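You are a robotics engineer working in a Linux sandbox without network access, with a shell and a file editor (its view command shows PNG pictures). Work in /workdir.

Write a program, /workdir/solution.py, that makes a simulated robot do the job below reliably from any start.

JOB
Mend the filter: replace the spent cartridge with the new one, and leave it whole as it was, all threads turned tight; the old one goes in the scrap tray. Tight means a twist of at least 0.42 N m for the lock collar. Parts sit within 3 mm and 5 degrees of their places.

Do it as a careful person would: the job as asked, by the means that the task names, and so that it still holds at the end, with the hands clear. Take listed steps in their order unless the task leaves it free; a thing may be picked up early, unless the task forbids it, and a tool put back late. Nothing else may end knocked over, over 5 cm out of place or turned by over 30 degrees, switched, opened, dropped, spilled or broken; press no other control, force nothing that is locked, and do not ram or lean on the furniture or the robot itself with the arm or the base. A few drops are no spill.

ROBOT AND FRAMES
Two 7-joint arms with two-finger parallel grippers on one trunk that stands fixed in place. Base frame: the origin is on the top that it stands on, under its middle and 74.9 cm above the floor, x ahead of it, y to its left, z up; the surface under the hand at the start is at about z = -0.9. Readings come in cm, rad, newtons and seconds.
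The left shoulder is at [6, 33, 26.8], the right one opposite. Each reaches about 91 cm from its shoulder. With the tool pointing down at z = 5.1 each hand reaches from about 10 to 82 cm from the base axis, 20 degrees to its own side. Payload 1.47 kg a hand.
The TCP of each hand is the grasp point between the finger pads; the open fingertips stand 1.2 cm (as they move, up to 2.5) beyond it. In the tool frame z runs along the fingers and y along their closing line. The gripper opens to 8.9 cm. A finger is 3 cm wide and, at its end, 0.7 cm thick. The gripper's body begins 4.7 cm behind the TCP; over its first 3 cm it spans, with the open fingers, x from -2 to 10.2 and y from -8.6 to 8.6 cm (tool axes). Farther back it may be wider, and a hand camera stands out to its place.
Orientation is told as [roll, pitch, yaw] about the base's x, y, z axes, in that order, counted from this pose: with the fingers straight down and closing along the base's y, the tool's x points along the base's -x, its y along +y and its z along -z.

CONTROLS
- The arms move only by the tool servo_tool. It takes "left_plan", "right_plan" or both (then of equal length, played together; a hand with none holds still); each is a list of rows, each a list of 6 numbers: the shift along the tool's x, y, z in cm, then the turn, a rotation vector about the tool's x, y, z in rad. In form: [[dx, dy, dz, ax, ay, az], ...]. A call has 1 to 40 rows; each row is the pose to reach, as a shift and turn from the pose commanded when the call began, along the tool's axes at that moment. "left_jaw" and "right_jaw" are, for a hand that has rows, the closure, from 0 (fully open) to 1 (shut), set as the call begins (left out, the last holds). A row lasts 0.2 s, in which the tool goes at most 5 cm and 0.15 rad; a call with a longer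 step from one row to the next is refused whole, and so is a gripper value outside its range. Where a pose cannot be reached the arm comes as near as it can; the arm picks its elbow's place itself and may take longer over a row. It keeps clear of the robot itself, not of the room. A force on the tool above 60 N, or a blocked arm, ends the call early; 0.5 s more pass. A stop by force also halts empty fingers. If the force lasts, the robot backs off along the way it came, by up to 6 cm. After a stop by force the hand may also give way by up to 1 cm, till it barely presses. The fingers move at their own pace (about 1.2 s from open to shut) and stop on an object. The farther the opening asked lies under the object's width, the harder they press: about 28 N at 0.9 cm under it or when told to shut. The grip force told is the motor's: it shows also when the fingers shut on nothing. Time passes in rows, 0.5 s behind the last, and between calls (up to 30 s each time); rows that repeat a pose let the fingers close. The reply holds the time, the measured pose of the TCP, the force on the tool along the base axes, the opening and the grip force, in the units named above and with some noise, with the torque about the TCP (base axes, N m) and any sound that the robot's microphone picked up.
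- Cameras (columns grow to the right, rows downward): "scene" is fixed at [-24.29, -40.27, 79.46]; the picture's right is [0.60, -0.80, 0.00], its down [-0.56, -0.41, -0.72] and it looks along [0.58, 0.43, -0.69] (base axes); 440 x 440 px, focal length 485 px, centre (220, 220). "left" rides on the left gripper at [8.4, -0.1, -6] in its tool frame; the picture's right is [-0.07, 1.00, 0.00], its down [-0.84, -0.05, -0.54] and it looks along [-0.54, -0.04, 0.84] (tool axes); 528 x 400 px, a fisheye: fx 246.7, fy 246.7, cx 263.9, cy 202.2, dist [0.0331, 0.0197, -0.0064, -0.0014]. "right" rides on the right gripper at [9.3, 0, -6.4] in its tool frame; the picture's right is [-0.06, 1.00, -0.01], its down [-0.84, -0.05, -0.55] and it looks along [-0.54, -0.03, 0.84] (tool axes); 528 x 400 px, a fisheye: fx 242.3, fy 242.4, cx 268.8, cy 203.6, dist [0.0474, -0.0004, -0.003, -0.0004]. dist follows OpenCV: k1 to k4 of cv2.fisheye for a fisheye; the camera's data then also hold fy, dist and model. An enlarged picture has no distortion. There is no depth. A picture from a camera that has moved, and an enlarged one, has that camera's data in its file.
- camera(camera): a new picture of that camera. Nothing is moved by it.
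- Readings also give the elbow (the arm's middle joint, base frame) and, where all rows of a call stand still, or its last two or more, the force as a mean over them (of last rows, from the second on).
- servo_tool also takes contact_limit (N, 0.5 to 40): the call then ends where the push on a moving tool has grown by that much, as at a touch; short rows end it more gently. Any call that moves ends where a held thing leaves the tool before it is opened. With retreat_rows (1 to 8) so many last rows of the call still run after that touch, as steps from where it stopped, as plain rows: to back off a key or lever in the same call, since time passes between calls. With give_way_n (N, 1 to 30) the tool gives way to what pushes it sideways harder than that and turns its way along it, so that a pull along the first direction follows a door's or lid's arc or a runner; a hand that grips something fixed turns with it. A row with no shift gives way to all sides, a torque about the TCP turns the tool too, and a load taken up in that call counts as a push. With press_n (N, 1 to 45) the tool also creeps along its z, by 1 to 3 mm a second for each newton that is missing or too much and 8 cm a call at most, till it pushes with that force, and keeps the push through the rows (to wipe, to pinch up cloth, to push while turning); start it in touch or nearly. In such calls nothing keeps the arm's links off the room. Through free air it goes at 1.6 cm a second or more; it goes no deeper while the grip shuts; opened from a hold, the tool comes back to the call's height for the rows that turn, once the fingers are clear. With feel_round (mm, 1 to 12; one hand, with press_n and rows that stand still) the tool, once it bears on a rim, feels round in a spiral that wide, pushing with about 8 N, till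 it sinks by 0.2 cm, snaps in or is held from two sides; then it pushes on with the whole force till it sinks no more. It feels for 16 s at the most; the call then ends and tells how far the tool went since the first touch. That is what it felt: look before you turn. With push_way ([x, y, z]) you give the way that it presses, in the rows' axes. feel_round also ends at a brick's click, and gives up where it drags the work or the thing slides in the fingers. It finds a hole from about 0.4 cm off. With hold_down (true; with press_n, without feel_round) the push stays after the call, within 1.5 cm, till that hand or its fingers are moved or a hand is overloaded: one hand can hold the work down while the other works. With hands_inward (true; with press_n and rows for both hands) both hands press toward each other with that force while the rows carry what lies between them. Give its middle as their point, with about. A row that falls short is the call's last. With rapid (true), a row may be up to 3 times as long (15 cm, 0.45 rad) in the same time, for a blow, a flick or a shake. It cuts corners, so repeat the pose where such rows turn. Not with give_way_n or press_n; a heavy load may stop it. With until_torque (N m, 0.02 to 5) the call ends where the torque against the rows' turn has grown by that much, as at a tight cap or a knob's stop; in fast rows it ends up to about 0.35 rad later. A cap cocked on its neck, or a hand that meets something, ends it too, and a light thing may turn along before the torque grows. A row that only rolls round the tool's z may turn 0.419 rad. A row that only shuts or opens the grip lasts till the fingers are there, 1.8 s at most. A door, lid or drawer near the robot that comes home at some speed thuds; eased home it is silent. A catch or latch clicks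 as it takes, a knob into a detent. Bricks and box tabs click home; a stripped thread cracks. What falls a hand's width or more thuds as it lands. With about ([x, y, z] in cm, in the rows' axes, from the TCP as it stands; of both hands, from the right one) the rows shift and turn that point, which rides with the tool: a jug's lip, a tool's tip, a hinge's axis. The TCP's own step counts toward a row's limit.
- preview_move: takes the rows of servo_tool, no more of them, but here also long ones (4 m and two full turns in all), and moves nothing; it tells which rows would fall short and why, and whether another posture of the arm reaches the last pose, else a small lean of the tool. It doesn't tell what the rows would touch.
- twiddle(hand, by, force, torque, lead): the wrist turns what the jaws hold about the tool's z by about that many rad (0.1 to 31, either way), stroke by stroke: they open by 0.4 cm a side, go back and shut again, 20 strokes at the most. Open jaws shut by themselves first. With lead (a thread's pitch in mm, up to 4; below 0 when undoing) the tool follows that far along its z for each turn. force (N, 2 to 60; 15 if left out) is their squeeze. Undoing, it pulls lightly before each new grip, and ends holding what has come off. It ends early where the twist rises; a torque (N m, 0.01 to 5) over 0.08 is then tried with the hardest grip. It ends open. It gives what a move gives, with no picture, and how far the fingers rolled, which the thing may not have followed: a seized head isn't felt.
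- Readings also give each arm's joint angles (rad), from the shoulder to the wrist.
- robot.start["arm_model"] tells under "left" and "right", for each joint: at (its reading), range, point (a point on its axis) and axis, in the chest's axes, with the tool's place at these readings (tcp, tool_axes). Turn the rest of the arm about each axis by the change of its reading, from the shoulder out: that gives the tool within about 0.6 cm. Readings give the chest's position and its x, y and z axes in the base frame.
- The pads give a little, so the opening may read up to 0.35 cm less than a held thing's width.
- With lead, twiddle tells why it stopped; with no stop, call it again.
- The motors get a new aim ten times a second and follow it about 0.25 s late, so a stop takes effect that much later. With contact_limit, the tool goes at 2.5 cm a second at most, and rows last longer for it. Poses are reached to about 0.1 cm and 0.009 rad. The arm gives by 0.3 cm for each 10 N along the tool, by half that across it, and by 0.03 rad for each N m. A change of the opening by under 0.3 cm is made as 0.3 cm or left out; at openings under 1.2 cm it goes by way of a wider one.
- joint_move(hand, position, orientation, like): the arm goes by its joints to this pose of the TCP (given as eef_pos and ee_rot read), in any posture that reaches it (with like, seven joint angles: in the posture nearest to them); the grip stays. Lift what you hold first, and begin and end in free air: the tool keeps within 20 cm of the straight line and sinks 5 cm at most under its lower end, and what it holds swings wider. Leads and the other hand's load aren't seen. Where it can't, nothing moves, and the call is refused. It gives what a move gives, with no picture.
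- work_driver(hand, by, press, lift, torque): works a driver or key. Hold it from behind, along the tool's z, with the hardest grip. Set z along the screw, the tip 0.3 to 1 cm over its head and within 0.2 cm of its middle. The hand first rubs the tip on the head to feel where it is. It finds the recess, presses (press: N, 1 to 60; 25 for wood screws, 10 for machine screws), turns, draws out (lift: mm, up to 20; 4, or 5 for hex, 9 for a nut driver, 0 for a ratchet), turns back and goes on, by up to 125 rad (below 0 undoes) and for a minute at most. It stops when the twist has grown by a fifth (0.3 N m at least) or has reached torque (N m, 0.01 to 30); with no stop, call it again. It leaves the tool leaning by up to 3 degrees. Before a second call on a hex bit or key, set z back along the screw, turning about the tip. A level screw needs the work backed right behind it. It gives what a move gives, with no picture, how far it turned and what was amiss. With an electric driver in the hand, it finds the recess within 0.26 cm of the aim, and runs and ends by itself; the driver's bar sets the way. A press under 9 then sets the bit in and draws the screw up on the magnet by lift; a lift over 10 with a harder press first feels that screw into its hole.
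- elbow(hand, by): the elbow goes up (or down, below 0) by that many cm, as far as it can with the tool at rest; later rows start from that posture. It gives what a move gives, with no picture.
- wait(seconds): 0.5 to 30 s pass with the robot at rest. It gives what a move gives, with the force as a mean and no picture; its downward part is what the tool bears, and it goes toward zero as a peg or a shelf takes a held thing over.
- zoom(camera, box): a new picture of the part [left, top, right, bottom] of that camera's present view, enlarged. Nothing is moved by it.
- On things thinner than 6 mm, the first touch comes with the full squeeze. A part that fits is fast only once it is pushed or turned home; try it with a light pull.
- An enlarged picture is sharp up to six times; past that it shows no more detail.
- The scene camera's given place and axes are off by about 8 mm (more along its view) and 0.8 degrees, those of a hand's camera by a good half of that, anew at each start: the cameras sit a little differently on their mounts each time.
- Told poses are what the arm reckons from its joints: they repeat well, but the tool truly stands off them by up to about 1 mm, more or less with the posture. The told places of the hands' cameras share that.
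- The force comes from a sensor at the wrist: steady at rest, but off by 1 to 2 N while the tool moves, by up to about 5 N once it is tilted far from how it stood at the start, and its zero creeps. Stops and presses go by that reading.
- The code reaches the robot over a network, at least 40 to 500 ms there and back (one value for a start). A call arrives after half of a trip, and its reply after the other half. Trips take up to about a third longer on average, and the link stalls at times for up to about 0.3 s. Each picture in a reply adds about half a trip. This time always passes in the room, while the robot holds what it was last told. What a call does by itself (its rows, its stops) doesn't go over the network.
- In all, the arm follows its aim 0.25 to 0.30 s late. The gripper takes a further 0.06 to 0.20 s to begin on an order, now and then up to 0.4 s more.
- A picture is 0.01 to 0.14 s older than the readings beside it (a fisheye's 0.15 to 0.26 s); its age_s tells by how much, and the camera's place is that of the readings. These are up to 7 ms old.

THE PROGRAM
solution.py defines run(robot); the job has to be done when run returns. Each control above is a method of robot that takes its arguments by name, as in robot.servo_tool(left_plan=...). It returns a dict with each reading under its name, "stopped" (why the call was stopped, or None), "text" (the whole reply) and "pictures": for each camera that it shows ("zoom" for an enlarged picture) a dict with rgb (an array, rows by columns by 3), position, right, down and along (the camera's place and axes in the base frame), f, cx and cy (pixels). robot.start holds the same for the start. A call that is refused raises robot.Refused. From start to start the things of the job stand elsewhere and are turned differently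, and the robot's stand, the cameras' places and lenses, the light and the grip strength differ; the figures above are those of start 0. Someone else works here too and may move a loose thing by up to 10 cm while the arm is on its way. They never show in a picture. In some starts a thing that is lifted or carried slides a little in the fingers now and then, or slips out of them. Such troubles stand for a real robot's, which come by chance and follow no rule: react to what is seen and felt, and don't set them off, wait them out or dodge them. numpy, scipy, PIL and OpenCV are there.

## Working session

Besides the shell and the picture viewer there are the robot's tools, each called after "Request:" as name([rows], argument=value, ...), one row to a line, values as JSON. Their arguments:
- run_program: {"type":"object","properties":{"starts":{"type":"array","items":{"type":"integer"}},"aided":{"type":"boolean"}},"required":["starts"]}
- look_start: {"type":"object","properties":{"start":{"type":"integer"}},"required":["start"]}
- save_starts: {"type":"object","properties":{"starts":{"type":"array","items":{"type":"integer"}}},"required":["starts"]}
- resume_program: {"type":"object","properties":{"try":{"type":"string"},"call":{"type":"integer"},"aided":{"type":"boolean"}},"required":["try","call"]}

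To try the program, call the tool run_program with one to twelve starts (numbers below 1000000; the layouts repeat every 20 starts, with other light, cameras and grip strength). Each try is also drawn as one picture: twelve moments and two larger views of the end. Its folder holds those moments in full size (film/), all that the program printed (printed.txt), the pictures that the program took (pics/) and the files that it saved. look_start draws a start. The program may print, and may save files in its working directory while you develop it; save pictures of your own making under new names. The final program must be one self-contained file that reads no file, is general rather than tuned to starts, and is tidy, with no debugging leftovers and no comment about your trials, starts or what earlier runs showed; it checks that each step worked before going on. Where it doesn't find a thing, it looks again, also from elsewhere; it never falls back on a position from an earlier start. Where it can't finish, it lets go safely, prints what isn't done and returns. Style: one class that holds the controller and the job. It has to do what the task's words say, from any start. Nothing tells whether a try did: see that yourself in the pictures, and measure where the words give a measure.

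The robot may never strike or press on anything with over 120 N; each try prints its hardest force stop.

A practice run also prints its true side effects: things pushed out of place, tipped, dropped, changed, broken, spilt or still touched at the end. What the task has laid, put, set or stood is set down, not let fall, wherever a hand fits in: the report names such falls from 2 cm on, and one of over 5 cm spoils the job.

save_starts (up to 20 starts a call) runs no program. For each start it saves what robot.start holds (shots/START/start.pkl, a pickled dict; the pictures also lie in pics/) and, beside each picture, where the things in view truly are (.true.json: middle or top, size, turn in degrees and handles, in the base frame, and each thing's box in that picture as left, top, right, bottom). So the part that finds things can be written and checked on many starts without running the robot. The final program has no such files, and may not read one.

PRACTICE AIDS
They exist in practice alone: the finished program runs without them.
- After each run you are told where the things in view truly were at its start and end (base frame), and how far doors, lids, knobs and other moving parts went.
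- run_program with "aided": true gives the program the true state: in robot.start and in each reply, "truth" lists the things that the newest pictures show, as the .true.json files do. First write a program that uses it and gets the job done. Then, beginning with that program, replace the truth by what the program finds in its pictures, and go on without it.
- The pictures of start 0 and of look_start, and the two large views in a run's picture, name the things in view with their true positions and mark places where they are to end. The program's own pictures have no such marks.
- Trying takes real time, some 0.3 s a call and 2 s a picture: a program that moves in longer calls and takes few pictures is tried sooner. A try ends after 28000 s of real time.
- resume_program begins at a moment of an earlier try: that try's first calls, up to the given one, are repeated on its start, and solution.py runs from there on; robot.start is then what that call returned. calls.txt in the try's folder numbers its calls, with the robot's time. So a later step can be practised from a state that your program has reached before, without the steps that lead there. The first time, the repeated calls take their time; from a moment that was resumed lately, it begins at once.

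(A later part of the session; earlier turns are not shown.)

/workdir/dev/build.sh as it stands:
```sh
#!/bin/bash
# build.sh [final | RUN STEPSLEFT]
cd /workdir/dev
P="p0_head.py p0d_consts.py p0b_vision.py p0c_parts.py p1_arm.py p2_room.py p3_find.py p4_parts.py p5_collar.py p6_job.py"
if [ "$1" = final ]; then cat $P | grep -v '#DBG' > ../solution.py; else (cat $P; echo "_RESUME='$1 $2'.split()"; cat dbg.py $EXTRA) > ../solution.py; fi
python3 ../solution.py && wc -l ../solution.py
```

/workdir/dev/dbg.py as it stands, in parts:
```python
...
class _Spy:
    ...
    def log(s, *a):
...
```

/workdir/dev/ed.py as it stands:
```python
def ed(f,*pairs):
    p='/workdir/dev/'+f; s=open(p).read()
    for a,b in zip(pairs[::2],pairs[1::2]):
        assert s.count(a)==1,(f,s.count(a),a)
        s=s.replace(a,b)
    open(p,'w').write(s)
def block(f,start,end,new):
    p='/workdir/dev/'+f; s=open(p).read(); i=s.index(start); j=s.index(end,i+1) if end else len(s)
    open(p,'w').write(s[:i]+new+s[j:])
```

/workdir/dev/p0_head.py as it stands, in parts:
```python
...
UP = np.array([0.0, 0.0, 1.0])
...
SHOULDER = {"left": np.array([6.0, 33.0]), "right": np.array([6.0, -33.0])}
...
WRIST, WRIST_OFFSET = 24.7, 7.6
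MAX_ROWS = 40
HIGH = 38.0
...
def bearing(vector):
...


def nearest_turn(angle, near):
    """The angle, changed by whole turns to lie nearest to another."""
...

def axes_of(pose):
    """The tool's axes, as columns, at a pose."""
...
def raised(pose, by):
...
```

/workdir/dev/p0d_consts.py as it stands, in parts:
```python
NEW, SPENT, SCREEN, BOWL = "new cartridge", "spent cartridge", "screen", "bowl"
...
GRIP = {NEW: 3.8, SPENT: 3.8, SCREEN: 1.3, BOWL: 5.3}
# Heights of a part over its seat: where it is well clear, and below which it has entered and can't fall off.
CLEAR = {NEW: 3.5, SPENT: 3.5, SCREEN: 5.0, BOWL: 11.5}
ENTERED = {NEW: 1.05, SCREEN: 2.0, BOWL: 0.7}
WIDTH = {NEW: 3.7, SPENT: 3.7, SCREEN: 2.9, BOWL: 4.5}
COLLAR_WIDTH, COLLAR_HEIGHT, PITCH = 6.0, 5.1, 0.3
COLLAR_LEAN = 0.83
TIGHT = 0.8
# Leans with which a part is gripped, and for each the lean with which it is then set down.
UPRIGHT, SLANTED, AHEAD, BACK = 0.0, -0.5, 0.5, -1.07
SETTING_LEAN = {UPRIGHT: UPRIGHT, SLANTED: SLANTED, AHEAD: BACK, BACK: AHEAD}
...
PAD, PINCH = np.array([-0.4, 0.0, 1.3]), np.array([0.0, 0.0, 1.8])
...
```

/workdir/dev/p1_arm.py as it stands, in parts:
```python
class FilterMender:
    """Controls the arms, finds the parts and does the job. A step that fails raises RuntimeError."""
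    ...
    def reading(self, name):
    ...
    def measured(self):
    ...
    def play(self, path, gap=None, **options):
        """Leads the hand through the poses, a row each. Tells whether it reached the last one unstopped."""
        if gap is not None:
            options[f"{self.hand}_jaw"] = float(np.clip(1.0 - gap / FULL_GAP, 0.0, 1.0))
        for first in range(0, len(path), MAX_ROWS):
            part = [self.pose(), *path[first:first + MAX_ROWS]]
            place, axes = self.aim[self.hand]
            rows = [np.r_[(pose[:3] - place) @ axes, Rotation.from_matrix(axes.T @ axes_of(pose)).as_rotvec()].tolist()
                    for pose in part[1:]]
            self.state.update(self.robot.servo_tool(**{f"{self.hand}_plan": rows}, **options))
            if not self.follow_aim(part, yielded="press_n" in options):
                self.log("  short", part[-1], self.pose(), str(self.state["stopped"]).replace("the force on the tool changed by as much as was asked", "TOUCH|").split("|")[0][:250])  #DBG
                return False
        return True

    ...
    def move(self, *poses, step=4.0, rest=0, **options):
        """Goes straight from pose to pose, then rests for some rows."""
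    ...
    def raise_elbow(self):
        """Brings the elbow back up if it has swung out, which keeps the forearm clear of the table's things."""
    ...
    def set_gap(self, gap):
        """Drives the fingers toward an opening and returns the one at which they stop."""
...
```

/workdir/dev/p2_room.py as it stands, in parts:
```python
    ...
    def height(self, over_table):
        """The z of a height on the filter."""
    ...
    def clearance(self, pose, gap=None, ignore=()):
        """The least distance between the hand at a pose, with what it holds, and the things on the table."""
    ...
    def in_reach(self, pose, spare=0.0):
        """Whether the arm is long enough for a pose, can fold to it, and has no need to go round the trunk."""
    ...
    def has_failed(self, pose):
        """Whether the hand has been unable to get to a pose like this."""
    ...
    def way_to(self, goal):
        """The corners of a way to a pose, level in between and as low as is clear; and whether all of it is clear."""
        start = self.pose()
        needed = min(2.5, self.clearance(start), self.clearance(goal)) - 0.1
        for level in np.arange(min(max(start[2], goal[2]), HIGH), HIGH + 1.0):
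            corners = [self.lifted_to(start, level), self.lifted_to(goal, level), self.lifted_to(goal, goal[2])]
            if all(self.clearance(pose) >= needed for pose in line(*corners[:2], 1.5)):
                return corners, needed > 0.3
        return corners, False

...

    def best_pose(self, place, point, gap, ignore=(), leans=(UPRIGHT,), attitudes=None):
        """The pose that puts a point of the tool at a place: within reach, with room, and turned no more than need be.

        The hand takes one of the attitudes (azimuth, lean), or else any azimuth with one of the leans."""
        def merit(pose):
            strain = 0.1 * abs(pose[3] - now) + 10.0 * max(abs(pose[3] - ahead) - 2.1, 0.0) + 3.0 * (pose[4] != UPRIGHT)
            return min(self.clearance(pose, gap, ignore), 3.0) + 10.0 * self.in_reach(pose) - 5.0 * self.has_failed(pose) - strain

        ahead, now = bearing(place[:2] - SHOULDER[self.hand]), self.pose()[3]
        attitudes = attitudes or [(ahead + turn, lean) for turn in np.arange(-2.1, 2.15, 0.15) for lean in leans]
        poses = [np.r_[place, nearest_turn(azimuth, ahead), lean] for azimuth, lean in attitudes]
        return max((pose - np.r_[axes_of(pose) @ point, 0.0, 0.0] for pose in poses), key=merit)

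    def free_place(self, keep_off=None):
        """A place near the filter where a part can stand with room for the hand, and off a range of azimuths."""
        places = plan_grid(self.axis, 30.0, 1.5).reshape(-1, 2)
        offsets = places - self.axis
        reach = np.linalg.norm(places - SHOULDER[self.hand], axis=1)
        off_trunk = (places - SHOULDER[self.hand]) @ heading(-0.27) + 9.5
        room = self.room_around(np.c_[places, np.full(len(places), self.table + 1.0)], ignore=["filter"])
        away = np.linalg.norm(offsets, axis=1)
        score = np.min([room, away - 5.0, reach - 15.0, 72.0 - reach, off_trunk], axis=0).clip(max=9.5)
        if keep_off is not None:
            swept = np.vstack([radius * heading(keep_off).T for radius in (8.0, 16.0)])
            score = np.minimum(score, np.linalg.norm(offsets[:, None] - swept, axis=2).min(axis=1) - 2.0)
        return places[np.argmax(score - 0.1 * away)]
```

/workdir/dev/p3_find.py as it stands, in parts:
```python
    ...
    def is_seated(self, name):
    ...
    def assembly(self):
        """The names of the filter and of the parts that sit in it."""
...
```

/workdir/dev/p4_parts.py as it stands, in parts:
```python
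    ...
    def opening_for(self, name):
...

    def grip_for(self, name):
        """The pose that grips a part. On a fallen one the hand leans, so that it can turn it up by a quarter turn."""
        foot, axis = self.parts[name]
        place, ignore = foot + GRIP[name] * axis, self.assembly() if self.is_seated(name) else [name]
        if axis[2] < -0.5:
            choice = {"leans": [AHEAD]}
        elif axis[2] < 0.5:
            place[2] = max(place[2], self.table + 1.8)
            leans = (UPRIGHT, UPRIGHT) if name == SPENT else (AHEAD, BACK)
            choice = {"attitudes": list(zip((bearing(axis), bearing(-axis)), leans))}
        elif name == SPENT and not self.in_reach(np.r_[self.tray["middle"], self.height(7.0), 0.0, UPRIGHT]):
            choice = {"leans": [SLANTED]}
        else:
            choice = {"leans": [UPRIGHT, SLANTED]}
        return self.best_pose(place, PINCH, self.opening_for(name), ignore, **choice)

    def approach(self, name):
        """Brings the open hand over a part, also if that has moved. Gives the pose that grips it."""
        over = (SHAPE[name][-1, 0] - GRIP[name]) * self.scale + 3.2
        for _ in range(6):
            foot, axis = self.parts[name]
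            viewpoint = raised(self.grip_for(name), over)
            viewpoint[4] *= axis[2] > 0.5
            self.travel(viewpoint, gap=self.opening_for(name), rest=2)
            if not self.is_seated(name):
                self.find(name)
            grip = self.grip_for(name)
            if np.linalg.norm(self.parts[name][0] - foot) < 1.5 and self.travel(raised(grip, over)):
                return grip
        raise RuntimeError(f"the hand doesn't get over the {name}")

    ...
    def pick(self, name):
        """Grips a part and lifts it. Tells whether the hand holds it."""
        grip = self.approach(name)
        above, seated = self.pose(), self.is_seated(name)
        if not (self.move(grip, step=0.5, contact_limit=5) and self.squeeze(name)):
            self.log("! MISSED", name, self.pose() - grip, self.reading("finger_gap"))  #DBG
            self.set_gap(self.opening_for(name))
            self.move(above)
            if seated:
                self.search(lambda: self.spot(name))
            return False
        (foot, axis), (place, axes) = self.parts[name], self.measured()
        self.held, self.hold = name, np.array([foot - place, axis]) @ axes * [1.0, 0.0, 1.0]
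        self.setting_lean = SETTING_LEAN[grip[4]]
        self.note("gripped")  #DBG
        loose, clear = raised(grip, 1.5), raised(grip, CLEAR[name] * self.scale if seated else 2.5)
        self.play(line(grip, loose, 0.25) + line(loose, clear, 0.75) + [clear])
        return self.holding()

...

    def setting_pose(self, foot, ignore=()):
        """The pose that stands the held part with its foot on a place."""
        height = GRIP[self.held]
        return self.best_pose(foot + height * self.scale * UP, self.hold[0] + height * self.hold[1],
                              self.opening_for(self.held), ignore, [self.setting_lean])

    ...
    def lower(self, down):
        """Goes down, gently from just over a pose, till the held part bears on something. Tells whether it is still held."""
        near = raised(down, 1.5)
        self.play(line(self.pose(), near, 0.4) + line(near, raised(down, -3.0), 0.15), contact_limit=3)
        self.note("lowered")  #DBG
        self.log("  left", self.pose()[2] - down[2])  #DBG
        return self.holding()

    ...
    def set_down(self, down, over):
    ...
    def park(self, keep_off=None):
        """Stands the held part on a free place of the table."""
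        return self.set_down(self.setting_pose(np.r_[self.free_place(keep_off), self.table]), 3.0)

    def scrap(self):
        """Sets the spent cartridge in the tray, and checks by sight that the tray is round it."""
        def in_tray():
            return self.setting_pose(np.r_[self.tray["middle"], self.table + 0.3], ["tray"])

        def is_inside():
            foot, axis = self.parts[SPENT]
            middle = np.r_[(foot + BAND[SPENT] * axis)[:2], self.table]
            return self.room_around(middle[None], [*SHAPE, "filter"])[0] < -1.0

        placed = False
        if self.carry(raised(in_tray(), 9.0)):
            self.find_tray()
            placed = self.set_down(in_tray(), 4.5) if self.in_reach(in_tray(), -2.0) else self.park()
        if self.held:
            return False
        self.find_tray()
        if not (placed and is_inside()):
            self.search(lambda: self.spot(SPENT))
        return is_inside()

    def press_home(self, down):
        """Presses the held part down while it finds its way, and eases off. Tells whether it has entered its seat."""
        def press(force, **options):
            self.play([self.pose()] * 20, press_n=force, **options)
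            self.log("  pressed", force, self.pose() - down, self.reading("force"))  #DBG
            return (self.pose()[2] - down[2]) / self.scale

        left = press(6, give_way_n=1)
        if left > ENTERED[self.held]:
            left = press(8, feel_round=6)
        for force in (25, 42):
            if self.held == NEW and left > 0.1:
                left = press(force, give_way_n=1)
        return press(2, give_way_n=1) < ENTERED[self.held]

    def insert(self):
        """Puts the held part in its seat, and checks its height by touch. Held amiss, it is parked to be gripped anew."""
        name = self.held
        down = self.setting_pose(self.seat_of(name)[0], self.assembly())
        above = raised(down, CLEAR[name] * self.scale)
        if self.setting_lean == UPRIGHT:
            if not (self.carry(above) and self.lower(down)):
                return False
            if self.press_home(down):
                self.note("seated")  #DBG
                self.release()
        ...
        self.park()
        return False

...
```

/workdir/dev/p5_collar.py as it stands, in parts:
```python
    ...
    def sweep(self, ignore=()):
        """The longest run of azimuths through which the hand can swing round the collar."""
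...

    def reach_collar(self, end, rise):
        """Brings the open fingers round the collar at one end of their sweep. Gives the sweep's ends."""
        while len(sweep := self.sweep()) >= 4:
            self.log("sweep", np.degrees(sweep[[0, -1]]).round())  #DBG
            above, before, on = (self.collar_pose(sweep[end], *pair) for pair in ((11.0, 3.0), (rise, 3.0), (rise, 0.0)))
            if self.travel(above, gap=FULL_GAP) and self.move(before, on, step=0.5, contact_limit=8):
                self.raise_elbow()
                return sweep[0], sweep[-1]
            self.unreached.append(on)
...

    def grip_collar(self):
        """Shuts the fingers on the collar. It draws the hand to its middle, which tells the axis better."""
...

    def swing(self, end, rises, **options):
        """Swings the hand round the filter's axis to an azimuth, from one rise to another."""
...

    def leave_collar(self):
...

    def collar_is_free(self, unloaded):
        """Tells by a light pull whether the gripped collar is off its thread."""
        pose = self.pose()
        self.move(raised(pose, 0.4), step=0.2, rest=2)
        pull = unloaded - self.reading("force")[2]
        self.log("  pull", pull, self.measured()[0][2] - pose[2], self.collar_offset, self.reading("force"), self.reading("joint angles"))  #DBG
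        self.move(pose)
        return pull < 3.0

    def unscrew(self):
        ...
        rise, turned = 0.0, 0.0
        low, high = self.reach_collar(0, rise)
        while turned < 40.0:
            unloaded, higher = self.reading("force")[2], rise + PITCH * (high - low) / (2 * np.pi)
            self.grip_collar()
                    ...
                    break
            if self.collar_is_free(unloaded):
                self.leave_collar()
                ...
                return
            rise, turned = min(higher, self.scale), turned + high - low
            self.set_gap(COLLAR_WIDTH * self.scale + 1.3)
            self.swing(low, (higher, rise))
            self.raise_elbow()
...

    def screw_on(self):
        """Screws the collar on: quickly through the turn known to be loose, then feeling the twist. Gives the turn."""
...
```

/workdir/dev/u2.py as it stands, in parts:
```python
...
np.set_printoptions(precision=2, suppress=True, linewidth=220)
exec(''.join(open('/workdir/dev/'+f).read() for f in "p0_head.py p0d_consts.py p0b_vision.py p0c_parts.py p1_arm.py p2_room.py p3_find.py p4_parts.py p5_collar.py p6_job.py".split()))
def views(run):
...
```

```bash
cd /workdir && python3 - <<'E'
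exec(open('dev/ed.py').read())
ed('p1_arm.py','''            part = [self.pose(), *path[first:first + MAX_ROWS]]
            place, axes = self.aim[self.hand]
            rows = [np.r_[(pose[:3] - place) @ axes, Rotation.from_matrix(axes.T @ axes_of(pose)).as_rotvec()].tolist()
                    for pose in part[1:]]
''','''            part = np.array([self.pose(), *path[first:first + MAX_ROWS]])
            place, axes = self.aim[self.hand]
            shifts = np.round((part[:, :3] - place) @ axes, ROW_DECIMALS)
            part[:, :3] = place + shifts @ axes.T
            rows = [np.r_[shift, Rotation.from_matrix(axes.T @ axes_of(pose)).as_rotvec()].tolist()
                    for shift, pose in zip(shifts[1:], part[1:])]
''')
ed('p0_head.py','MAX_ROWS = 40','MAX_ROWS, ROW_DECIMALS = 40, 2')
ed('p0d_consts.py','''# Heights of a part over its seat: where it is well clear, and below which it has entered and can't fall off.
CLEAR = {NEW: 3.5, SPENT: 3.5, SCREEN: 5.0, BOWL: 11.5}
ENTERED = {NEW: 1.05, SCREEN: 2.0, BOWL: 0.7}
''','''# Heights of a part over its seat: where it is well clear, and below which it has entered and can't fall off.
CLEAR = {NEW: 4.5, SPENT: 4.5, SCREEN: 5.0, BOWL: 12.0}
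ENTERED = {NEW: 1.05, SCREEN: 2.2, BOWL: 0.7}
''','TIGHT = 0.8\n','''# Twists in N m: the one aimed at, and the one that will do if the pads slip on the collar.
TIGHT, FIRM = 0.75, 0.55
''','''# Leans with which a part is gripped, and for each the lean with which it is then set down.
''','''# Leans with which a part is gripped, and for each the lean with which it is then set down.
''')
block('p2_room.py','    def best_pose(','    def free_place','''    def best_pose(self, place, point, gap, ignore=(), attitudes=((None, UPRIGHT, 0.0),)):
        """The pose that puts a point of the tool at a place: within reach, with room, and turned no more than need be.

        The hand takes one of the attitudes (azimuth, lean, cost), where None stands for any azimuth."""
        def merit(pose):
            room = self.clearance(pose, gap, ignore)
            strain = 0.1 * abs(pose[3] - now) + 10.0 * max(abs(pose[3] - ahead) - 2.4, 0.0)
            return min(room, 3.0, 3.0 * room) + 10.0 * self.in_reach(pose) - 5.0 * self.has_failed(pose) - strain

        ahead, now, choices = bearing(place[:2] - SHOULDER[self.hand]), self.pose()[3], []
        for wanted, lean, cost in attitudes:
            for azimuth in ahead + np.arange(-2.1, 2.15, 0.15) if wanted is None else [nearest_turn(wanted, ahead)]:
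                pose = np.r_[place, azimuth, lean]
                pose[:3] -= axes_of(pose) @ point
                choices.append((merit(pose) - cost, pose))
        return max(choices, key=lambda choice: choice[0])[1]

''')
ed('p2_room.py','needed = min(2.5, self.clearance(start)','needed = min(3.0, self.clearance(start)')
block('p4_parts.py','    def grip_for(','    def approach','''    def grip_for(self, name):
        """The pose that grips a part. On a fallen one the hand leans if there is room, to turn it up by a quarter turn."""
        foot, axis = self.parts[name]
        place, ignore = foot + GRIP[name] * axis, self.assembly() if self.is_seated(name) else [name]
        if axis[2] < -0.5:
            attitudes = [(None, AHEAD, 0.0), (None, UPRIGHT, 3.0)]
        elif axis[2] < 0.5:
            place[2] = max(place[2], self.table + 1.8)
            attitudes = [(bearing(way), lean, cost) for way in (axis, -axis) for lean, cost in ((UPRIGHT, 2.5), (SLANTED, 3.0))]
            if name != SPENT:
                attitudes += [(bearing(axis), AHEAD, 0.0), (bearing(-axis), BACK, 0.5)]
        elif name == SPENT and not self.in_reach(np.r_[self.tray["middle"], self.height(7.0), 0.0, UPRIGHT]):
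            attitudes = [(None, SLANTED, 0.0)]
        else:
            attitudes = [(None, UPRIGHT, 0.0), (None, SLANTED, 3.0)]
        return self.best_pose(place, PINCH, self.opening_for(name), ignore, attitudes)

''')
ed('p4_parts.py','''            self.set_gap(self.opening_for(name))
            self.move(above)
''','''            self.unreached.append(grip)
            self.set_gap(self.opening_for(name))
            self.move(above)
''','''    def setting_pose(self, foot, ignore=()):
        """The pose that stands the held part with its foot on a place."""''','''    def setting_pose(self, foot, ignore=(), azimuth=None):
        """The pose that stands the held part with its foot on a place."""''','ignore, [self.setting_lean])','ignore, [(azimuth, self.setting_lean, 0.0)])',
'raised(down, -3.0), 0.15)','raised(down, -3.5), 0.15)',
'''        """Stands the held part on a free place of the table."""
        return self.set_down(self.setting_pose(np.r_[self.free_place(keep_off), self.table]), 3.0)
''','''        """Sets the held part on a free place. If it has to lie, its top points to where a leaning hand has room."""
        foot = np.r_[self.free_place(keep_off), self.table]
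        down = self.setting_pose(foot)
        axis = axes_of(down) @ self.hold[1]
        if axis[2] < 0.5:
            regrip = self.best_pose(foot + 1.8 * UP, PINCH, self.opening_for(self.held), attitudes=[(None, AHEAD, 0.0)])
            down = self.setting_pose(foot, azimuth=down[3] + regrip[3] - bearing(axis))
        return self.set_down(down, 4.0)
''','self.set_down(in_tray(), 4.5)','self.set_down(in_tray(), 5.0)',
'''        if left > ENTERED[self.held]:
            left = press(8, feel_round=6)
        for force in (25, 42):
            if self.held == NEW and left > 0.1:
''','''        if 0.0 < left - ENTERED[self.held] < 0.6:
            left = press(8, feel_round=6)
        for force in (25, 42):
            if self.held == NEW and 0.1 < left < ENTERED[NEW]:
''','        if self.setting_lean == UPRIGHT:\n','        if self.hold[1, 2] < -0.95 * self.scale:\n')
ed('p5_collar.py','''            rise, turned = min(higher, self.scale), turned + high - low
            self.set_gap(COLLAR_WIDTH * self.scale + 1.3)
''','''            rise, turned = min(higher, self.scale), turned + high - low
            self.let_collar_go()
''','''    def swing(self, end, rises, **options):''','''    def let_collar_go(self):
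        self.set_gap(COLLAR_WIDTH * self.scale + 1.5)

    def swing(self, end, rises, **options):''')
block('p5_collar.py','    def screw_on(',None,'''    def idle_twist(self, low, high, rise):
        """Swings the open hand through its sweep. Gives the twist that the sensor reads unloaded, by the azimuth."""
        azimuths, twists = np.linspace(low, high, 5), []
        for azimuth in azimuths:
            self.swing(azimuth, (rise, rise))
            twists.append(self.twist())
        self.log("  idle", np.array(twists))  #DBG
        return functools.partial(np.interp, xp=azimuths, fp=twists)

    def screw_on(self):
        """Screws the collar on: quickly through the turn known to be loose, then feeling the twist. Gives the turn."""
        rise, turned, loose, firm_steps = 0.9 * self.scale, 0.0, self.loose_turn, 0
        low, high = self.reach_collar(rise)
        while turned < 40.0:
            azimuth, twist, idle = high, 0.0, self.idle_twist(low, high, rise)
            self.grip_collar()
            self.log("  stroke", turned, self.twist(), self.reading("force"), self.reading("finger_gap"))  #DBG
            while azimuth > low + 0.01:
                step = min(azimuth - low, max(loose - 0.7 - turned, 0.06 if twist < 0.15 else 0.02))
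                lower = max(rise - PITCH * step / (2 * np.pi), 0.0)
                guard = {"until_torque": 0.4 + max(float(idle(low) - idle(high)), 0.0)} if step > 0.1 else {}
                if not self.swing(azimuth - step, (rise, lower), **guard):
                    step, loose = max(azimuth - self.pose()[3], 0.01), 0.0
                azimuth, turned, rise = azimuth - step, turned + step, lower
                twist = self.twist() - idle(azimuth)
                firm_steps += twist > FIRM
                self.log("    ", turned, twist)  #DBG
                if twist > TIGHT or firm_steps > 5:
                    self.log("  tight", turned, twist, self.reading("force"))  #DBG
                    self.leave_collar()
                    return turned
            self.let_collar_go()
            self.raise_elbow()
        raise RuntimeError("the collar doesn't come tight")
''')
ed('p5_collar.py','''    def reach_collar(self, end, rise):
        """Brings the open fingers round the collar at one end of their sweep. Gives the sweep's ends."""''','''    def reach_collar(self, rise):
        """Brings the open fingers round the collar at the low end of their sweep. Gives the sweep's ends."""''','sweep[end]','sweep[0]','self.reach_collar(0, rise)','self.reach_collar(rise)')
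E
grep -n "leans=\|attitudes=\|best_pose" dev/p*.py; sed -n '/== 1 /,$p' runs/026_start79/log.txt | tail -22 | cut -c1-100 | tr '\n' ';'; sed -n '/== 1 /,$p' runs/026_start74/log.txt | grep -A6 -B3 "torque grew" | cut -c1-120;  sed -n '/== 1 /,$p' runs/026_start82/log.txt | grep -A6 -B3 "torque grew" | cut -c1-120; grep pull runs/026_start83/log.txt runs/026_start73/log.txt | cut -c1-110
```

```text
dev/p2_room.py:90:    def best_pose(self, place, point, gap, ignore=(), attitudes=((None, UPRIGHT, 0.0),)):
dev/p3_find.py:24:        above = self.best_pose(np.r_[self.axis, expected + 3.0], FINGERTIP * UP, 0.0)
dev/p4_parts.py:22:        return self.best_pose(place, PINCH, self.opening_for(name), ignore, attitudes)
dev/p4_parts.py:78:        return self.best_pose(foot + height * self.scale * UP, self.hold[0] + height * self.hold[1],
dev/p4_parts.py:117:            regrip = self.best_pose(foot + 1.8 * UP, PINCH, self.opening_for(self.held), attitudes=[(None, AHEAD, 0.0)])
[352 772]      22.64 0.0;[353 773]      22.7 0.03;[354 774]      22.76 0.05;[355 776]      22.82 -0.0;[356 777]      22.88 0.06;[357 778]      22.94 0.04;[358 780]      23.0 0.04;[359 781]      23.06 0.1;[360 782]      23.12 0.26;[361 784]      23.14 0.38;[362 785]      23.16 0.38;[363 786]      23.18 0.42;[364 788]      23.2 0.53;[365 789]      23.22 0.62;[366 790]      23.24 0.73;[367 791]      23.26 0.78;[368 793]      23.28 0.56;[369 794]      23.3 0.78;[370 795]      23.32 0.31;[371 796]      23.34 -0.47;[372 798]      23.4 1.39;[372 798]   tight 23.4 1.39 [-0.6 -3.9 -0.2];[273 542]   stroke 13.6 -0.35 -0.34 [ 0.8 -3.  -1. ] 5.75
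[274 547]      15.3 0.56
[277 554]   stroke 15.3 -0.39 -0.29 [ 3.1 -4.2 -1.1] 5.8
[278 556]   short [32.79 -9.47  4.97 -1.76  0.83] [34.19 -8.84  5.06 -0.45  0.83] stopped in row 5 (right hand): the tor
[278 556]      15.69 0.28
[279 557]      15.71 0.34
[280 558]      15.73 0.36
[281 559]      15.75 0.41
[282 560]      15.77 0.41
[283 562]      15.79 0.43
[301 604]   stroke 17.0 0.12 0.14 [-0.2  0.6  0.1] 5.52
[302 609]      18.7 0.02
[305 616]   stroke 18.7 0.13 0.1 [-0.5  0.4 -0.5] 5.44
[306 620]   short [23.53 -5.08  4.56 -1.06  0.83] [23.93 -4.7   4.54 -0.61  0.83] stopped in row 9 (right hand): the tor
[306 620]      19.65 0.04
[307 620]      19.71 0.02
[308 622]      19.77 -0.05
[309 623]      19.83 0.04
[310 624]      19.89 0.07
[311 625]      19.95 0.08
runs/026_start83/log.txt:[38 82]   pull 12.0 0.09 [ 0. -0.] [  6.8   6.4 -11. ] [-0.31  0.62  0.7   2.02  0.12
runs/026_start83/log.txt:[44 96]   pull 12.6 0.07 [-0.02  0.01] [  7.4   8.1 -11.5] [-0.32  0.62  0.72  2.02  
runs/026_start83/log.txt:[50 110]   pull 12.2 0.1 [-0.04  0.01] [  7.4   6.8 -11.3] [-0.34  0.63  0.74  2.02  
runs/026_start83/log.txt:[56 124]   pull 12.4 0.11 [-0.05  0.01] [  7.9   8.2 -10.8] [-0.35  0.63  0.76  2.02 
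runs/026_start83/log.txt:[62 138]   pull 13.4 0.09 [-0.07  0.02] [  7.6   5.7 -12.2] [-0.35  0.62  0.75  2.02 
runs/026_start83/log.txt:[68 152]   pull 13.2 0.07 [-0.06  0.02] [  7.6   5.7 -12.2] [-0.36  0.63  0.76  2.02 
runs/026_start83/log.txt:[74 165]   pull 13.2 0.12 [-0.08  0.02] [  7.7   5.9 -11.9] [-0.35  0.62  0.75  2.02 
runs/026_start83/log.txt:[80 178]   pull 13.8 0.08 [-0.07  0.02] [  8.3   4.6 -12.4] [-0.36  0.62  0.76  2.02 
runs/026_start83/log.txt:[86 192]   pull 12.6 0.11 [-0.06  0.02] [  6.4   4.2 -11.3] [-0.35  0.62  0.75  2.02 
runs/026_start83/log.txt:[92 205]   pull 12.6 0.15 [-0.07  0.02] [  8.    7.4 -11.1] [-0.36  0.62  0.76  2.02 
runs/026_start83/log.txt:[98 219]   pull 2.9 0.4 [-0.07  0.02] [ 0.2  0.6 -1.6] [-0.36  0.61  0.77  2.03  0.1 
runs/026_start73/log.txt:[33 70]   pull 6.1 0.04 [0.01 0.  ] [ 4.8  3.  -9.5] [ 0.78  0.78 -0.    1.51  0.25  
runs/026_start73/log.txt:[39 85]   pull 5.7 0.04 [0.03 0.01] [ 0.2  2.8 -8.8] [0.78 0.78 0.01 1.5  0.24 1.66 0
runs/026_start73/log.txt:[45 100]   pull 8.8 0.03 [0.06 0.02] [  1.5   2.8 -12.1] [0.77 0.77 0.01 1.51 0.25 1.
runs/026_start73/log.txt:[51 115]   pull 8.9 0.04 [0.02 0.01] [  1.3   2.6 -12. ] [0.76 0.77 0.02 1.51 0.24 1.
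runs/026_start73/log.txt:[57 130]   pull 9.0 0.06 [0.02 0.01] [  2.1   2.1 -12.1] [0.76 0.77 0.02 1.51 0.24 1.
runs/026_start73/log.txt:[63 145]   pull 8.0 0.05 [-0. -0.] [  1.7   3.2 -11.5] [0.77 0.77 0.02 1.51 0.24 1.66
runs/026_start73/log.txt:[69 160]   pull 8.9 0.07 [0. 0.] [  1.9   2.5 -11.9] [0.75 0.77 0.04 1.51 0.23 1.66 0
runs/026_start73/log.txt:[75 174]   pull 8.6 0.06 [-0. -0.] [  0.7   4.6 -11.4] [0.74 0.76 0.04 1.51 0.23 1.66
runs/026_start73/log.txt:[81 189]   pull 8.7 0.03 [-0.02 -0.01] [  5.4   4.2 -11.8] [0.73 0.77 0.05 1.51 0.22 
runs/026_start73/log.txt:[87 204]   pull 6.7 0.08 [-0.04 -0.01] [  4.3   5.2 -10. ] [0.72 0.76 0.08 1.52 0.21 
runs/026_start73/log.txt:[93 220]   pull 6.7 0.09 [-0.02 -0.01] [  5.    2.9 -10.3] [0.7  0.76 0.1  1.51 0.2  
runs/026_start73/log.txt:[99 234]   pull -2.6 0.38 [0.02 0.01] [-0.4 -1.9 -0.9] [0.69 0.76 0.11 1.51 0.2  1.66
```

```bash
cd /workdir && python3 - <<'E'
import glob,re,numpy as np
A=[];B=[]
for f in glob.glob('runs/02[146]*/log.txt')+glob.glob('runs/01[78]*/log.txt'):
    r=[[float(x) for x in l.split('pull')[1].split()[:2]] for l in open(f) if ' pull ' in l]
    if len(r)>5: A+=r[:-1]; B+=r[-1:]
print(np.percentile(A,[0,1,50,99,100],axis=0).T, np.percentile(B,[0,5,50,95,100],axis=0).T,sep='\n')
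exec(open('dev/ed.py').read())
ed('p5_collar.py','if twist > TIGHT or firm_steps > 5:','if firm_steps > (1 if twist > TIGHT else 5):',
'''    def collar_is_free(self, unloaded):
        """Tells by a light pull whether the gripped collar is off its thread."""
        pose = self.pose()
        self.move(raised(pose, 0.4), step=0.2, rest=2)
        pull = unloaded - self.reading("force")[2]
        self.log("  pull", pull, self.measured()[0][2] - pose[2], self.collar_offset, self.reading("force"), self.reading("joint angles"))  #DBG
        self.move(pose)
        return pull < 3.0
''','''    def collar_is_free(self):
        """Tells whether the gripped collar is off its thread, by how far it follows a light pull."""
        pose = self.pose()
        self.move(raised(pose, 0.4), step=0.2, rest=2)
        followed, pull = self.measured()[0][2] - pose[2], -self.reading("force")[2]
        self.move(pose, rest=1)
        pull += self.reading("force")[2]
        self.log("  pull", pull, followed, self.collar_offset, self.reading("force"), self.reading("joint angles"))  #DBG
        return followed > 0.28 and pull < 3.0
''','''            unloaded, higher = self.reading("force")[2], rise + PITCH''','''            higher = rise + PITCH''','self.collar_is_free(unloaded)','self.collar_is_free()')
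E
cat > dev/x3.py <<'E'
_play=FilterMender.play; _cp=FilterMender.checkpoint; _S={}
_P={9:.6,7:.2,6:.4,5:.4,4:.8,3:.5,2:.5}
def _cp2(self,steps):
    st=len(steps); _cp(self,steps); rng=np.random.default_rng(int(abs(self.table*1e4))+st)
    _S['left']=rng.uniform(3,{9:15,7:30,6:28,5:25,4:22,3:28,2:32}[st]) if rng.random()<_P.get(st,0) else 1e9
    if st==1: raise RuntimeError('enough')
FilterMender.checkpoint=_cp2
def _p(self,path,**k):
    if self.held and 'press_n' not in k and k.get('contact_limit')!=3:
        d=np.cumsum(np.linalg.norm(np.diff([self.pose(),*path],axis=0)[:,:3],axis=1))
        if d[-1]>_S['left']:
            i=int(np.argmax(d>_S['left'])); _S['left']=1e9
            _play(self,path[:i+1],**k); self.log('! DROP',self.held,self.pose())
            _play(self,(list(path[i:i+4])+[path[-1]]*4)[:4] if np.random.default_rng(i).random()<.6 else [path[i]]*2,gap=WIDTH[self.held]*self.scale+1.0)
            return False
        _S['left']-=d[-1]
    return _play(self,path,**k)
FilterMender.play=_p
E
dev/build.sh
```

```text
[[ 4.8000e+00  6.4040e+00  1.2600e+01  1.8024e+01  2.0700e+01]
 [-1.0000e-01 -6.0000e-02  1.0000e-02  1.0000e-01  1.5000e-01]]
[[-2.6    -1.765   0.2     1.31    2.9   ]
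 [ 0.33    0.3445  0.41    0.4655  0.49  ]]
1187 ../solution.py
```

Request:
run_program(starts=[72,76,74,83,84,85,86,87,88,89,90,91], aided=true)

```text
start 72: the program ran to its end; ended at 675 s after 377 calls; force stops 0; side effects: none; picture: runs/031_start72/film.png
truly, at the start (base frame, cm): new cartridge middle [42.3, -13.2, 4.3], turned 95.0 degrees; filter bowl middle [33.7, -2.7, 10.4], turned -83.0 degrees; lock collar middle [33.7, -2.7, 5.0], turned -83.0 degrees; scrap top [25.2, 15.3, 0.2], turned -68.0 degrees; scrap tray middle [25.2, 15.3, 1.3], turned -68.0 degrees; leaflet middle [65.9, 5.9, 13.0], turned -75.0 degrees
truly, at the end (base frame, cm): new cartridge middle [33.6, -2.7, 8.4], turned 96.0 degrees; filter bowl middle [33.6, -2.7, 10.4], turned -83.0 degrees; lock collar middle [33.7, -2.7, 5.0], turned -87.0 degrees; spent cartridge middle [25.4, 15.3, 4.7], turned -80.0 degrees; scrap top [25.2, 15.3, 0.2], turned -68.0 degrees; leaflet middle [65.9, 5.9, 13.0], turned -75.0 degrees; scrap tray middle [25.2, 15.3, 1.3], turned -68.0 degrees

start 76: the program ran to its end; ended at 801 s after 399 calls; force stops 0; side effects: none; picture: runs/031_start76/film.png
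truly, at the start (base frame, cm): new cartridge middle [39.9, 3.0, 4.5], turned 24.0 degrees; filter bowl middle [32.2, 1.5, 10.8], turned -100.0 degrees; lock collar middle [32.2, 1.5, 5.3], turned -100.0 degrees; scrap top [37.0, 23.8, 0.2], turned -73.0 degrees; scrap tray middle [37.0, 23.8, 1.3], turned -73.0 degrees; leaflet middle [58.2, -15.0, 12.5], turned -107.0 degrees
truly, at the end (base frame, cm): new cartridge middle [32.1, 1.5, 8.8], turned 19.0 degrees; filter bowl middle [32.1, 1.5, 10.8], turned -105.0 degrees; lock collar middle [32.2, 1.5, 5.3], turned -86.0 degrees; spent cartridge middle [36.9, 23.7, 4.9], turned -100.0 degrees; scrap top [37.1, 23.9, 0.2], turned -73.0 degrees; leaflet middle [58.2, -15.0, 12.5], turned -107.0 degrees; scrap tray middle [37.1, 23.9, 1.3], turned -73.0 degrees

start 74: the program ran to its end; ended at 664 s after 365 calls; force stops 0; side effects: none; picture: runs/031_start74/film.png
truly, at the start (base frame, cm): new cartridge middle [26.4, -28.7, 3.6], turned 150.0 degrees; filter bowl middle [32.9, -8.3, 9.4], turned -93.0 degrees; lock collar middle [32.9, -8.3, 4.3], turned -93.0 degrees; scrap top [23.6, 6.7, -0.3], turned -120.0 degrees; leaflet middle [68.6, -18.9, 13.3], turned -92.0 degrees; scrap tray middle [23.6, 6.7, 0.7], turned -120.0 degrees
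truly, at the end (base frame, cm): new cartridge middle [33.0, -8.3, 7.5], turned 147.0 degrees; filter bowl middle [32.9, -8.3, 9.4], turned -93.0 degrees; lock collar middle [32.9, -8.3, 4.3], turned -45.0 degrees; spent cartridge middle [23.7, 6.6, 4.0], turned -99.0 degrees; scrap top [23.6, 6.8, -0.3], turned -120.0 degrees; scrap tray middle [23.6, 6.8, 0.7], turned -120.0 degrees; leaflet middle [68.6, -18.9, 13.3], turned -92.0 degrees

start 83: the program ran to its end; ended at 661 s after 347 calls; force stops 0; side effects: none; picture: runs/031_start83/film.png
truly, at the start (base frame, cm): new cartridge middle [34.9, -2.4, 4.1], turned 44.0 degrees; filter bowl middle [35.4, -11.5, 10.2], turned -80.0 degrees; lock collar middle [35.4, -11.5, 4.8], turned -80.0 degrees; scrap top [26.8, 11.4, -0.1], turned -106.0 degrees; scrap tray middle [26.8, 11.4, 1.0], turned -106.0 degrees; leaflet middle [66.2, -5.9, 12.9], turned -63.0 degrees
truly, at the end (base frame, cm): new cartridge middle [35.4, -11.5, 8.3], turned 43.0 degrees; filter bowl middle [35.3, -11.5, 10.3], turned -80.0 degrees; lock collar middle [35.4, -11.5, 4.8], turned -42.0 degrees; spent cartridge middle [26.9, 11.5, 4.5], turned -77.0 degrees; scrap top [26.8, 11.4, -0.1], turned -106.0 degrees; leaflet middle [66.2, -5.9, 12.9], turned -63.0 degrees; scrap tray middle [26.8, 11.4, 1.0], turned -106.0 degrees

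start 84: the program ran to its end; ended at 928 s after 484 calls; force stops 0; side effects: none; picture: runs/031_start84/film.png
truly, at the start (base frame, cm): new cartridge middle [30.1, -12.3, 4.1], turned 24.0 degrees; filter bowl middle [28.6, -1.1, 10.2], turned -98.0 degrees; lock collar middle [28.6, -1.1, 4.8], turned -98.0 degrees; scrap top [27.3, 19.9, 0.0], turned -55.0 degrees; leaflet middle [49.2, -15.4, 13.2], turned -110.0 degrees; scrap tray middle [27.3, 19.9, 1.0], turned -55.0 degrees
truly, at the end (base frame, cm): new cartridge middle [28.6, -1.1, 8.2], turned 21.0 degrees; filter bowl middle [28.6, -1.2, 10.2], turned -90.0 degrees; lock collar middle [28.6, -1.1, 4.8], turned -55.0 degrees; spent cartridge middle [27.3, 20.1, 4.5], turned -102.0 degrees; scrap top [27.3, 19.9, 0.0], turned -55.0 degrees; leaflet middle [49.2, -15.4, 13.2], turned -110.0 degrees; scrap tray middle [27.3, 19.9, 1.0], turned -55.0 degrees

start 85: the program ran to its end; ended at 689 s after 409 calls; force stops 0; side effects: none; picture: runs/031_start85/film.png
truly, at the start (base frame, cm): new cartridge middle [43.8, -22.7, 4.2], turned 73.0 degrees; filter bowl middle [28.1, 0.6, 10.1], turned -76.0 degrees; lock collar middle [28.1, 0.6, 4.9], turned -76.0 degrees; scrap top [31.9, 15.5, 0.1], turned -79.0 degrees; leaflet middle [58.3, 6.5, 14.1], turned -63.0 degrees; scrap tray middle [31.9, 15.5, 1.2], turned -79.0 degrees
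truly, at the end (base frame, cm): new cartridge middle [28.0, 0.6, 8.2], turned 73.0 degrees; filter bowl middle [28.0, 0.6, 10.1], turned -76.0 degrees; lock collar middle [28.1, 0.6, 4.9], turned -68.0 degrees; spent cartridge middle [32.2, 15.4, 4.5], turned -80.0 degrees; scrap top [31.9, 15.5, 0.1], turned -79.0 degrees; scrap tray middle [31.9, 15.5, 1.2], turned -79.0 degrees; leaflet middle [58.3, 6.5, 14.1], turned -63.0 degrees

start 86: the program ran to its end; ended at 707 s after 392 calls; force stops 0; side effects: none; picture: runs/031_start86/film.png
truly, at the start (base frame, cm): new cartridge middle [19.1, -5.2, 3.2], turned -146.0 degrees; filter bowl middle [29.4, 10.0, 8.8], turned -87.0 degrees; lock collar middle [29.4, 10.0, 3.9], turned -87.0 degrees; scrap top [29.0, 32.7, -0.6], turned -85.0 degrees; scrap tray middle [29.0, 32.7, 0.6], turned -85.0 degrees; leaflet middle [59.6, 11.6, 12.0], turned -76.0 degrees
truly, at the end (base frame, cm): new cartridge middle [29.4, 10.0, 7.0], turned -150.0 degrees; filter bowl middle [29.4, 10.0, 8.8], turned -90.0 degrees; lock collar middle [29.4, 10.0, 3.9], turned -71.0 degrees; spent cartridge middle [29.0, 32.7, 3.6], turned -87.0 degrees; scrap top [29.0, 32.7, -0.6], turned -85.0 degrees; leaflet middle [59.6, 11.6, 12.0], turned -76.0 degrees; scrap tray middle [29.0, 32.7, 0.6], turned -85.0 degrees

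start 87: the program ran to its end; ended at 843 s after 390 calls; force stops 0; side effects: none; picture: runs/031_start87/film.png
truly, at the start (base frame, cm): new cartridge middle [28.4, -0.7, 3.4], turned 67.0 degrees; filter bowl middle [20.7, 5.5, 9.0], turned -92.0 degrees; lock collar middle [20.7, 5.5, 4.1], turned -92.0 degrees; scrap top [26.1, 22.4, -0.3], turned -52.0 degrees; leaflet middle [49.2, -5.8, 11.5], turned -88.0 degrees; scrap tray middle [26.1, 22.4, 0.8], turned -52.0 degrees
truly, at the end (base frame, cm): new cartridge middle [20.7, 5.5, 7.2], turned 63.0 degrees; filter bowl middle [20.7, 5.5, 9.0], turned -92.0 degrees; lock collar middle [20.7, 5.5, 4.1], turned -7.0 degrees; spent cartridge middle [26.2, 22.3, 3.8], turned -91.0 degrees; scrap top [26.1, 22.4, -0.3], turned -52.0 degrees; leaflet middle [49.2, -5.8, 11.5], turned -88.0 degrees; scrap tray middle [26.1, 22.4, 0.8], turned -52.0 degrees

start 88: the program ran to its end; ended at 640 s after 347 calls; force stops 0; side effects: none; picture: runs/031_start88/film.png
truly, at the start (base frame, cm): new cartridge middle [39.5, -7.2, 3.6], turned 115.0 degrees; filter bowl middle [27.3, 13.2, 9.2], turned -79.0 degrees; lock collar middle [27.3, 13.2, 4.2], turned -79.0 degrees; scrap top [23.6, 32.7, -0.2], turned -97.0 degrees; leaflet middle [60.8, 8.3, 13.0], turned -70.0 degrees; scrap tray middle [23.6, 32.7, 0.9], turned -97.0 degrees
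truly, at the end (base frame, cm): new cartridge middle [27.3, 13.2, 7.4], turned 117.0 degrees; filter bowl middle [27.3, 13.2, 9.2], turned -79.0 degrees; lock collar middle [27.3, 13.2, 4.2], turned 2.0 degrees; spent cartridge middle [23.5, 32.7, 4.0], turned -77.0 degrees; scrap top [23.6, 32.7, -0.2], turned -97.0 degrees; leaflet middle [60.8, 8.3, 13.0], turned -70.0 degrees; scrap tray middle [23.6, 32.7, 0.9], turned -97.0 degrees

start 89: the program ran to its end; ended at 726 s after 389 calls; force stops 0; side effects: none; picture: runs/031_start89/film.png
truly, at the start (base frame, cm): new cartridge middle [33.3, -17.9, 3.9], turned -5.0 degrees; filter bowl middle [30.8, -8.4, 10.1], turned -94.0 degrees; lock collar middle [30.8, -8.4, 4.7], turned -94.0 degrees; scrap top [28.9, 8.7, -0.3], turned -70.0 degrees; leaflet middle [56.9, -20.2, 12.8], turned -96.0 degrees; scrap tray middle [28.9, 8.7, 0.7], turned -70.0 degrees
truly, at the end (base frame, cm): new cartridge middle [30.9, -8.4, 8.1], turned 41.0 degrees; filter bowl middle [30.8, -8.4, 10.1], turned -94.0 degrees; lock collar middle [30.8, -8.4, 4.7], turned -50.0 degrees; spent cartridge middle [28.9, 8.7, 4.3], turned -94.0 degrees; scrap top [28.9, 8.7, -0.3], turned -70.0 degrees; leaflet middle [56.9, -20.2, 12.8], turned -96.0 degrees; scrap tray middle [28.9, 8.7, 0.7], turned -70.0 degrees

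start 90: the program ran to its end; ended at 667 s after 382 calls; force stops 0; side effects: none; picture: runs/031_start90/film.png
truly, at the start (base frame, cm): new cartridge middle [37.8, -8.8, 4.6], turned 22.0 degrees; filter bowl middle [31.0, -3.4, 10.9], turned -94.0 degrees; lock collar middle [31.0, -3.4, 5.3], turned -94.0 degrees; scrap top [35.1, 24.6, 0.2], turned -62.0 degrees; scrap tray middle [35.1, 24.6, 1.4], turned -62.0 degrees; leaflet middle [62.1, -15.4, 13.5], turned -91.0 degrees
truly, at the end (base frame, cm): new cartridge middle [31.0, -3.4, 8.8], turned 7.0 degrees; filter bowl middle [31.0, -3.3, 10.9], turned -106.0 degrees; lock collar middle [31.0, -3.4, 5.3], turned -156.0 degrees; spent cartridge middle [35.2, 24.5, 5.0], turned -98.0 degrees; scrap top [35.1, 24.6, 0.2], turned -62.0 degrees; leaflet middle [62.1, -15.4, 13.5], turned -91.0 degrees; scrap tray middle [35.1, 24.6, 1.4], turned -62.0 degrees

start 91: the program ran to its end; ended at 708 s after 383 calls; force stops 0; side effects: none; picture: runs/031_start91/film.png
truly, at the start (base frame, cm): new cartridge middle [39.1, -3.8, 4.5], turned -116.0 degrees; filter bowl middle [29.2, 8.4, 10.5], turned -83.0 degrees; lock collar middle [29.2, 8.4, 5.2], turned -83.0 degrees; scrap top [27.2, 33.2, 0.3], turned -82.0 degrees; leaflet middle [56.4, 15.4, 12.9], turned -84.0 degrees; scrap tray middle [27.2, 33.2, 1.4], turned -82.0 degrees
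truly, at the end (base frame, cm): new cartridge middle [29.1, 8.4, 8.6], turned -95.0 degrees; filter bowl middle [29.1, 8.4, 10.5], turned -74.0 degrees; lock collar middle [29.2, 8.4, 5.2], turned 19.0 degrees; spent cartridge middle [27.4, 33.3, 4.8], turned -81.0 degrees; scrap top [27.2, 33.2, 0.3], turned -82.0 degrees; leaflet middle [56.4, 15.4, 12.9], turned -84.0 degrees; scrap tray middle [27.2, 33.2, 1.4], turned -82.0 degrees
```

```bash
cd /workdir && python3 dev/sum.py 031 | cut -c1-240 | head -90
```

```text
031_start72 elb 2 pull 10 8.2 [0.0] tops [-0.07, -0.0, -0.02, -0.02] fits [-1.0, 0.16, 0.36, 0.37, 0.23, 0.35, 0.28] sweep [-107.  -10.] sweep [-107.  -10.] tight 17.08 0.81 
031_start74 elb 4 pull 12 11.3 [0.7] tops [0.78, 0.02, 0.02, 0.02] fits [0.06, 0.38, 0.28, 0.28, 0.25] sweep [-101.   -3.] sweep [-101.   -3.] tight 19.5 0.82 
031_start76 elb 1 pull 16 7.2 [1.1] tops [-0.2, -0.02, 0.01, -0.01] fits [0.23, 0.35, 0.3, 0.3, 0.26] sweep [133. 208.] 
     247 lowered REL [0.01, -0.15, -0.31, 1.0] sweep [-102.   -4.] tight 20.64 1.36 
031_start83 elb 4 pull 11 9.9 [0.1] tops [-0.51, -0.05, -0.04, -0.03] fits [-1.0, 0.2, 0.42, 0.4, 0.25, 0.25] sweep [-107.  -15.] sweep [-107.   -9.] tight 16.92 0.76 
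031_start84 elb 5 pull 21 5.8 [0.2] tops [0.62, -0.01, -0.01, -0.02] fits [-1.0, 0.13, 0.35, 0.41, 0.33, 0.3] sweep [20. 66.] sweep [20. 66.] tight 16.24 0.92 
031_start85 elb 9 pull 14 5.3 [0.0] tops [-0.2, -0.04, -0.05, -0.05] fits [-1.0, 0.19, 0.43, 0.22, 0.32, 0.26] sweep [-98. -12.] sweep [-98. -12.] tight 20.78 1.12 
031_start86 elb 1 pull 13 8.7 [0.7] tops [-0.2, -0.07, -0.01, -0.01] fits [0.28, 0.36, 0.26, 0.32, 0.24] sweep [-93.   4.] sweep [-93.   4.] tight 21.96 0.87 
031_start87 elb 6 pull 13 8.8 [0.2] tops [-0.18, 0.01, 0.01, -0.02] fits [-1.0, 0.23, 0.43, 0.44, 0.32, 0.36, 0.24] sweep [-86.  12.] sweep [-86.  12.] tight 20.58 0.76 
031_start88 elb 4 pull 11 7.2 [0.4] tops [-0.11, -0.01, -0.03, -0.03] fits [-1.0, 0.14, 0.38, 0.23, 0.26, 0.22] sweep [-89.   8.] sweep [-89.   8.] tight 17.3 0.82 
031_start89 elb 7 pull 12 6.9 [0.1] tops [0.08, 0.01, 0.01, -0.0] fits [-1.0, 0.18, 0.4, 0.4, 0.35, 0.37, 0.27] sweep [-93.   5.] sweep [-93.   5.] tight 19.6 0.83 
031_start90 elb 4 pull 14 8.7 [0.4] tops [0.48, 0.01, 0.03, -0.02] fits [-1.0, 0.2, 0.34, 0.31, 0.3, 0.38] sweep [ 90. 164.] 
     32 ! TIGHT 7.67 0.28 
     187 carried REL [-0.03, 0.0, 0.43, 0.0] 
     190 lowered REL [-0.06, 0.05, 0.47, 0.0] 
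     196 seated REL [-0.04, 0.01, -1.04, 8.0] 
     197 ! MOVED new cartridge [31.1, -3.9, 9.0] [31.0, -3.3, 8.8] 0 hand [31.01 -3.87  9.06] 
     242 lowered REL [0.41, -0.01, 0.18, 5.0] 
     246 seated REL [0.43, 0.03, 0.19, 4.0] sweep [-105.   -7.] 
     253 ! TIGHT 2.94 0.29 tight 18.3 0.76 
031_start91 elb 0 pull 12 6.4 [1.0] tops [-0.11, 0.01, 0.0, 0.0] fits [0.1, 0.26, 0.23, 0.26, 0.39, 0.27] sweep [-94.   4.] 
     240 lowered REL [0.66, 0.05, -0.23, 6.0] 
     244 seated REL [0.57, 0.13, -0.29, 3.0] sweep [-94.   4.] tight 19.66 0.99 
```

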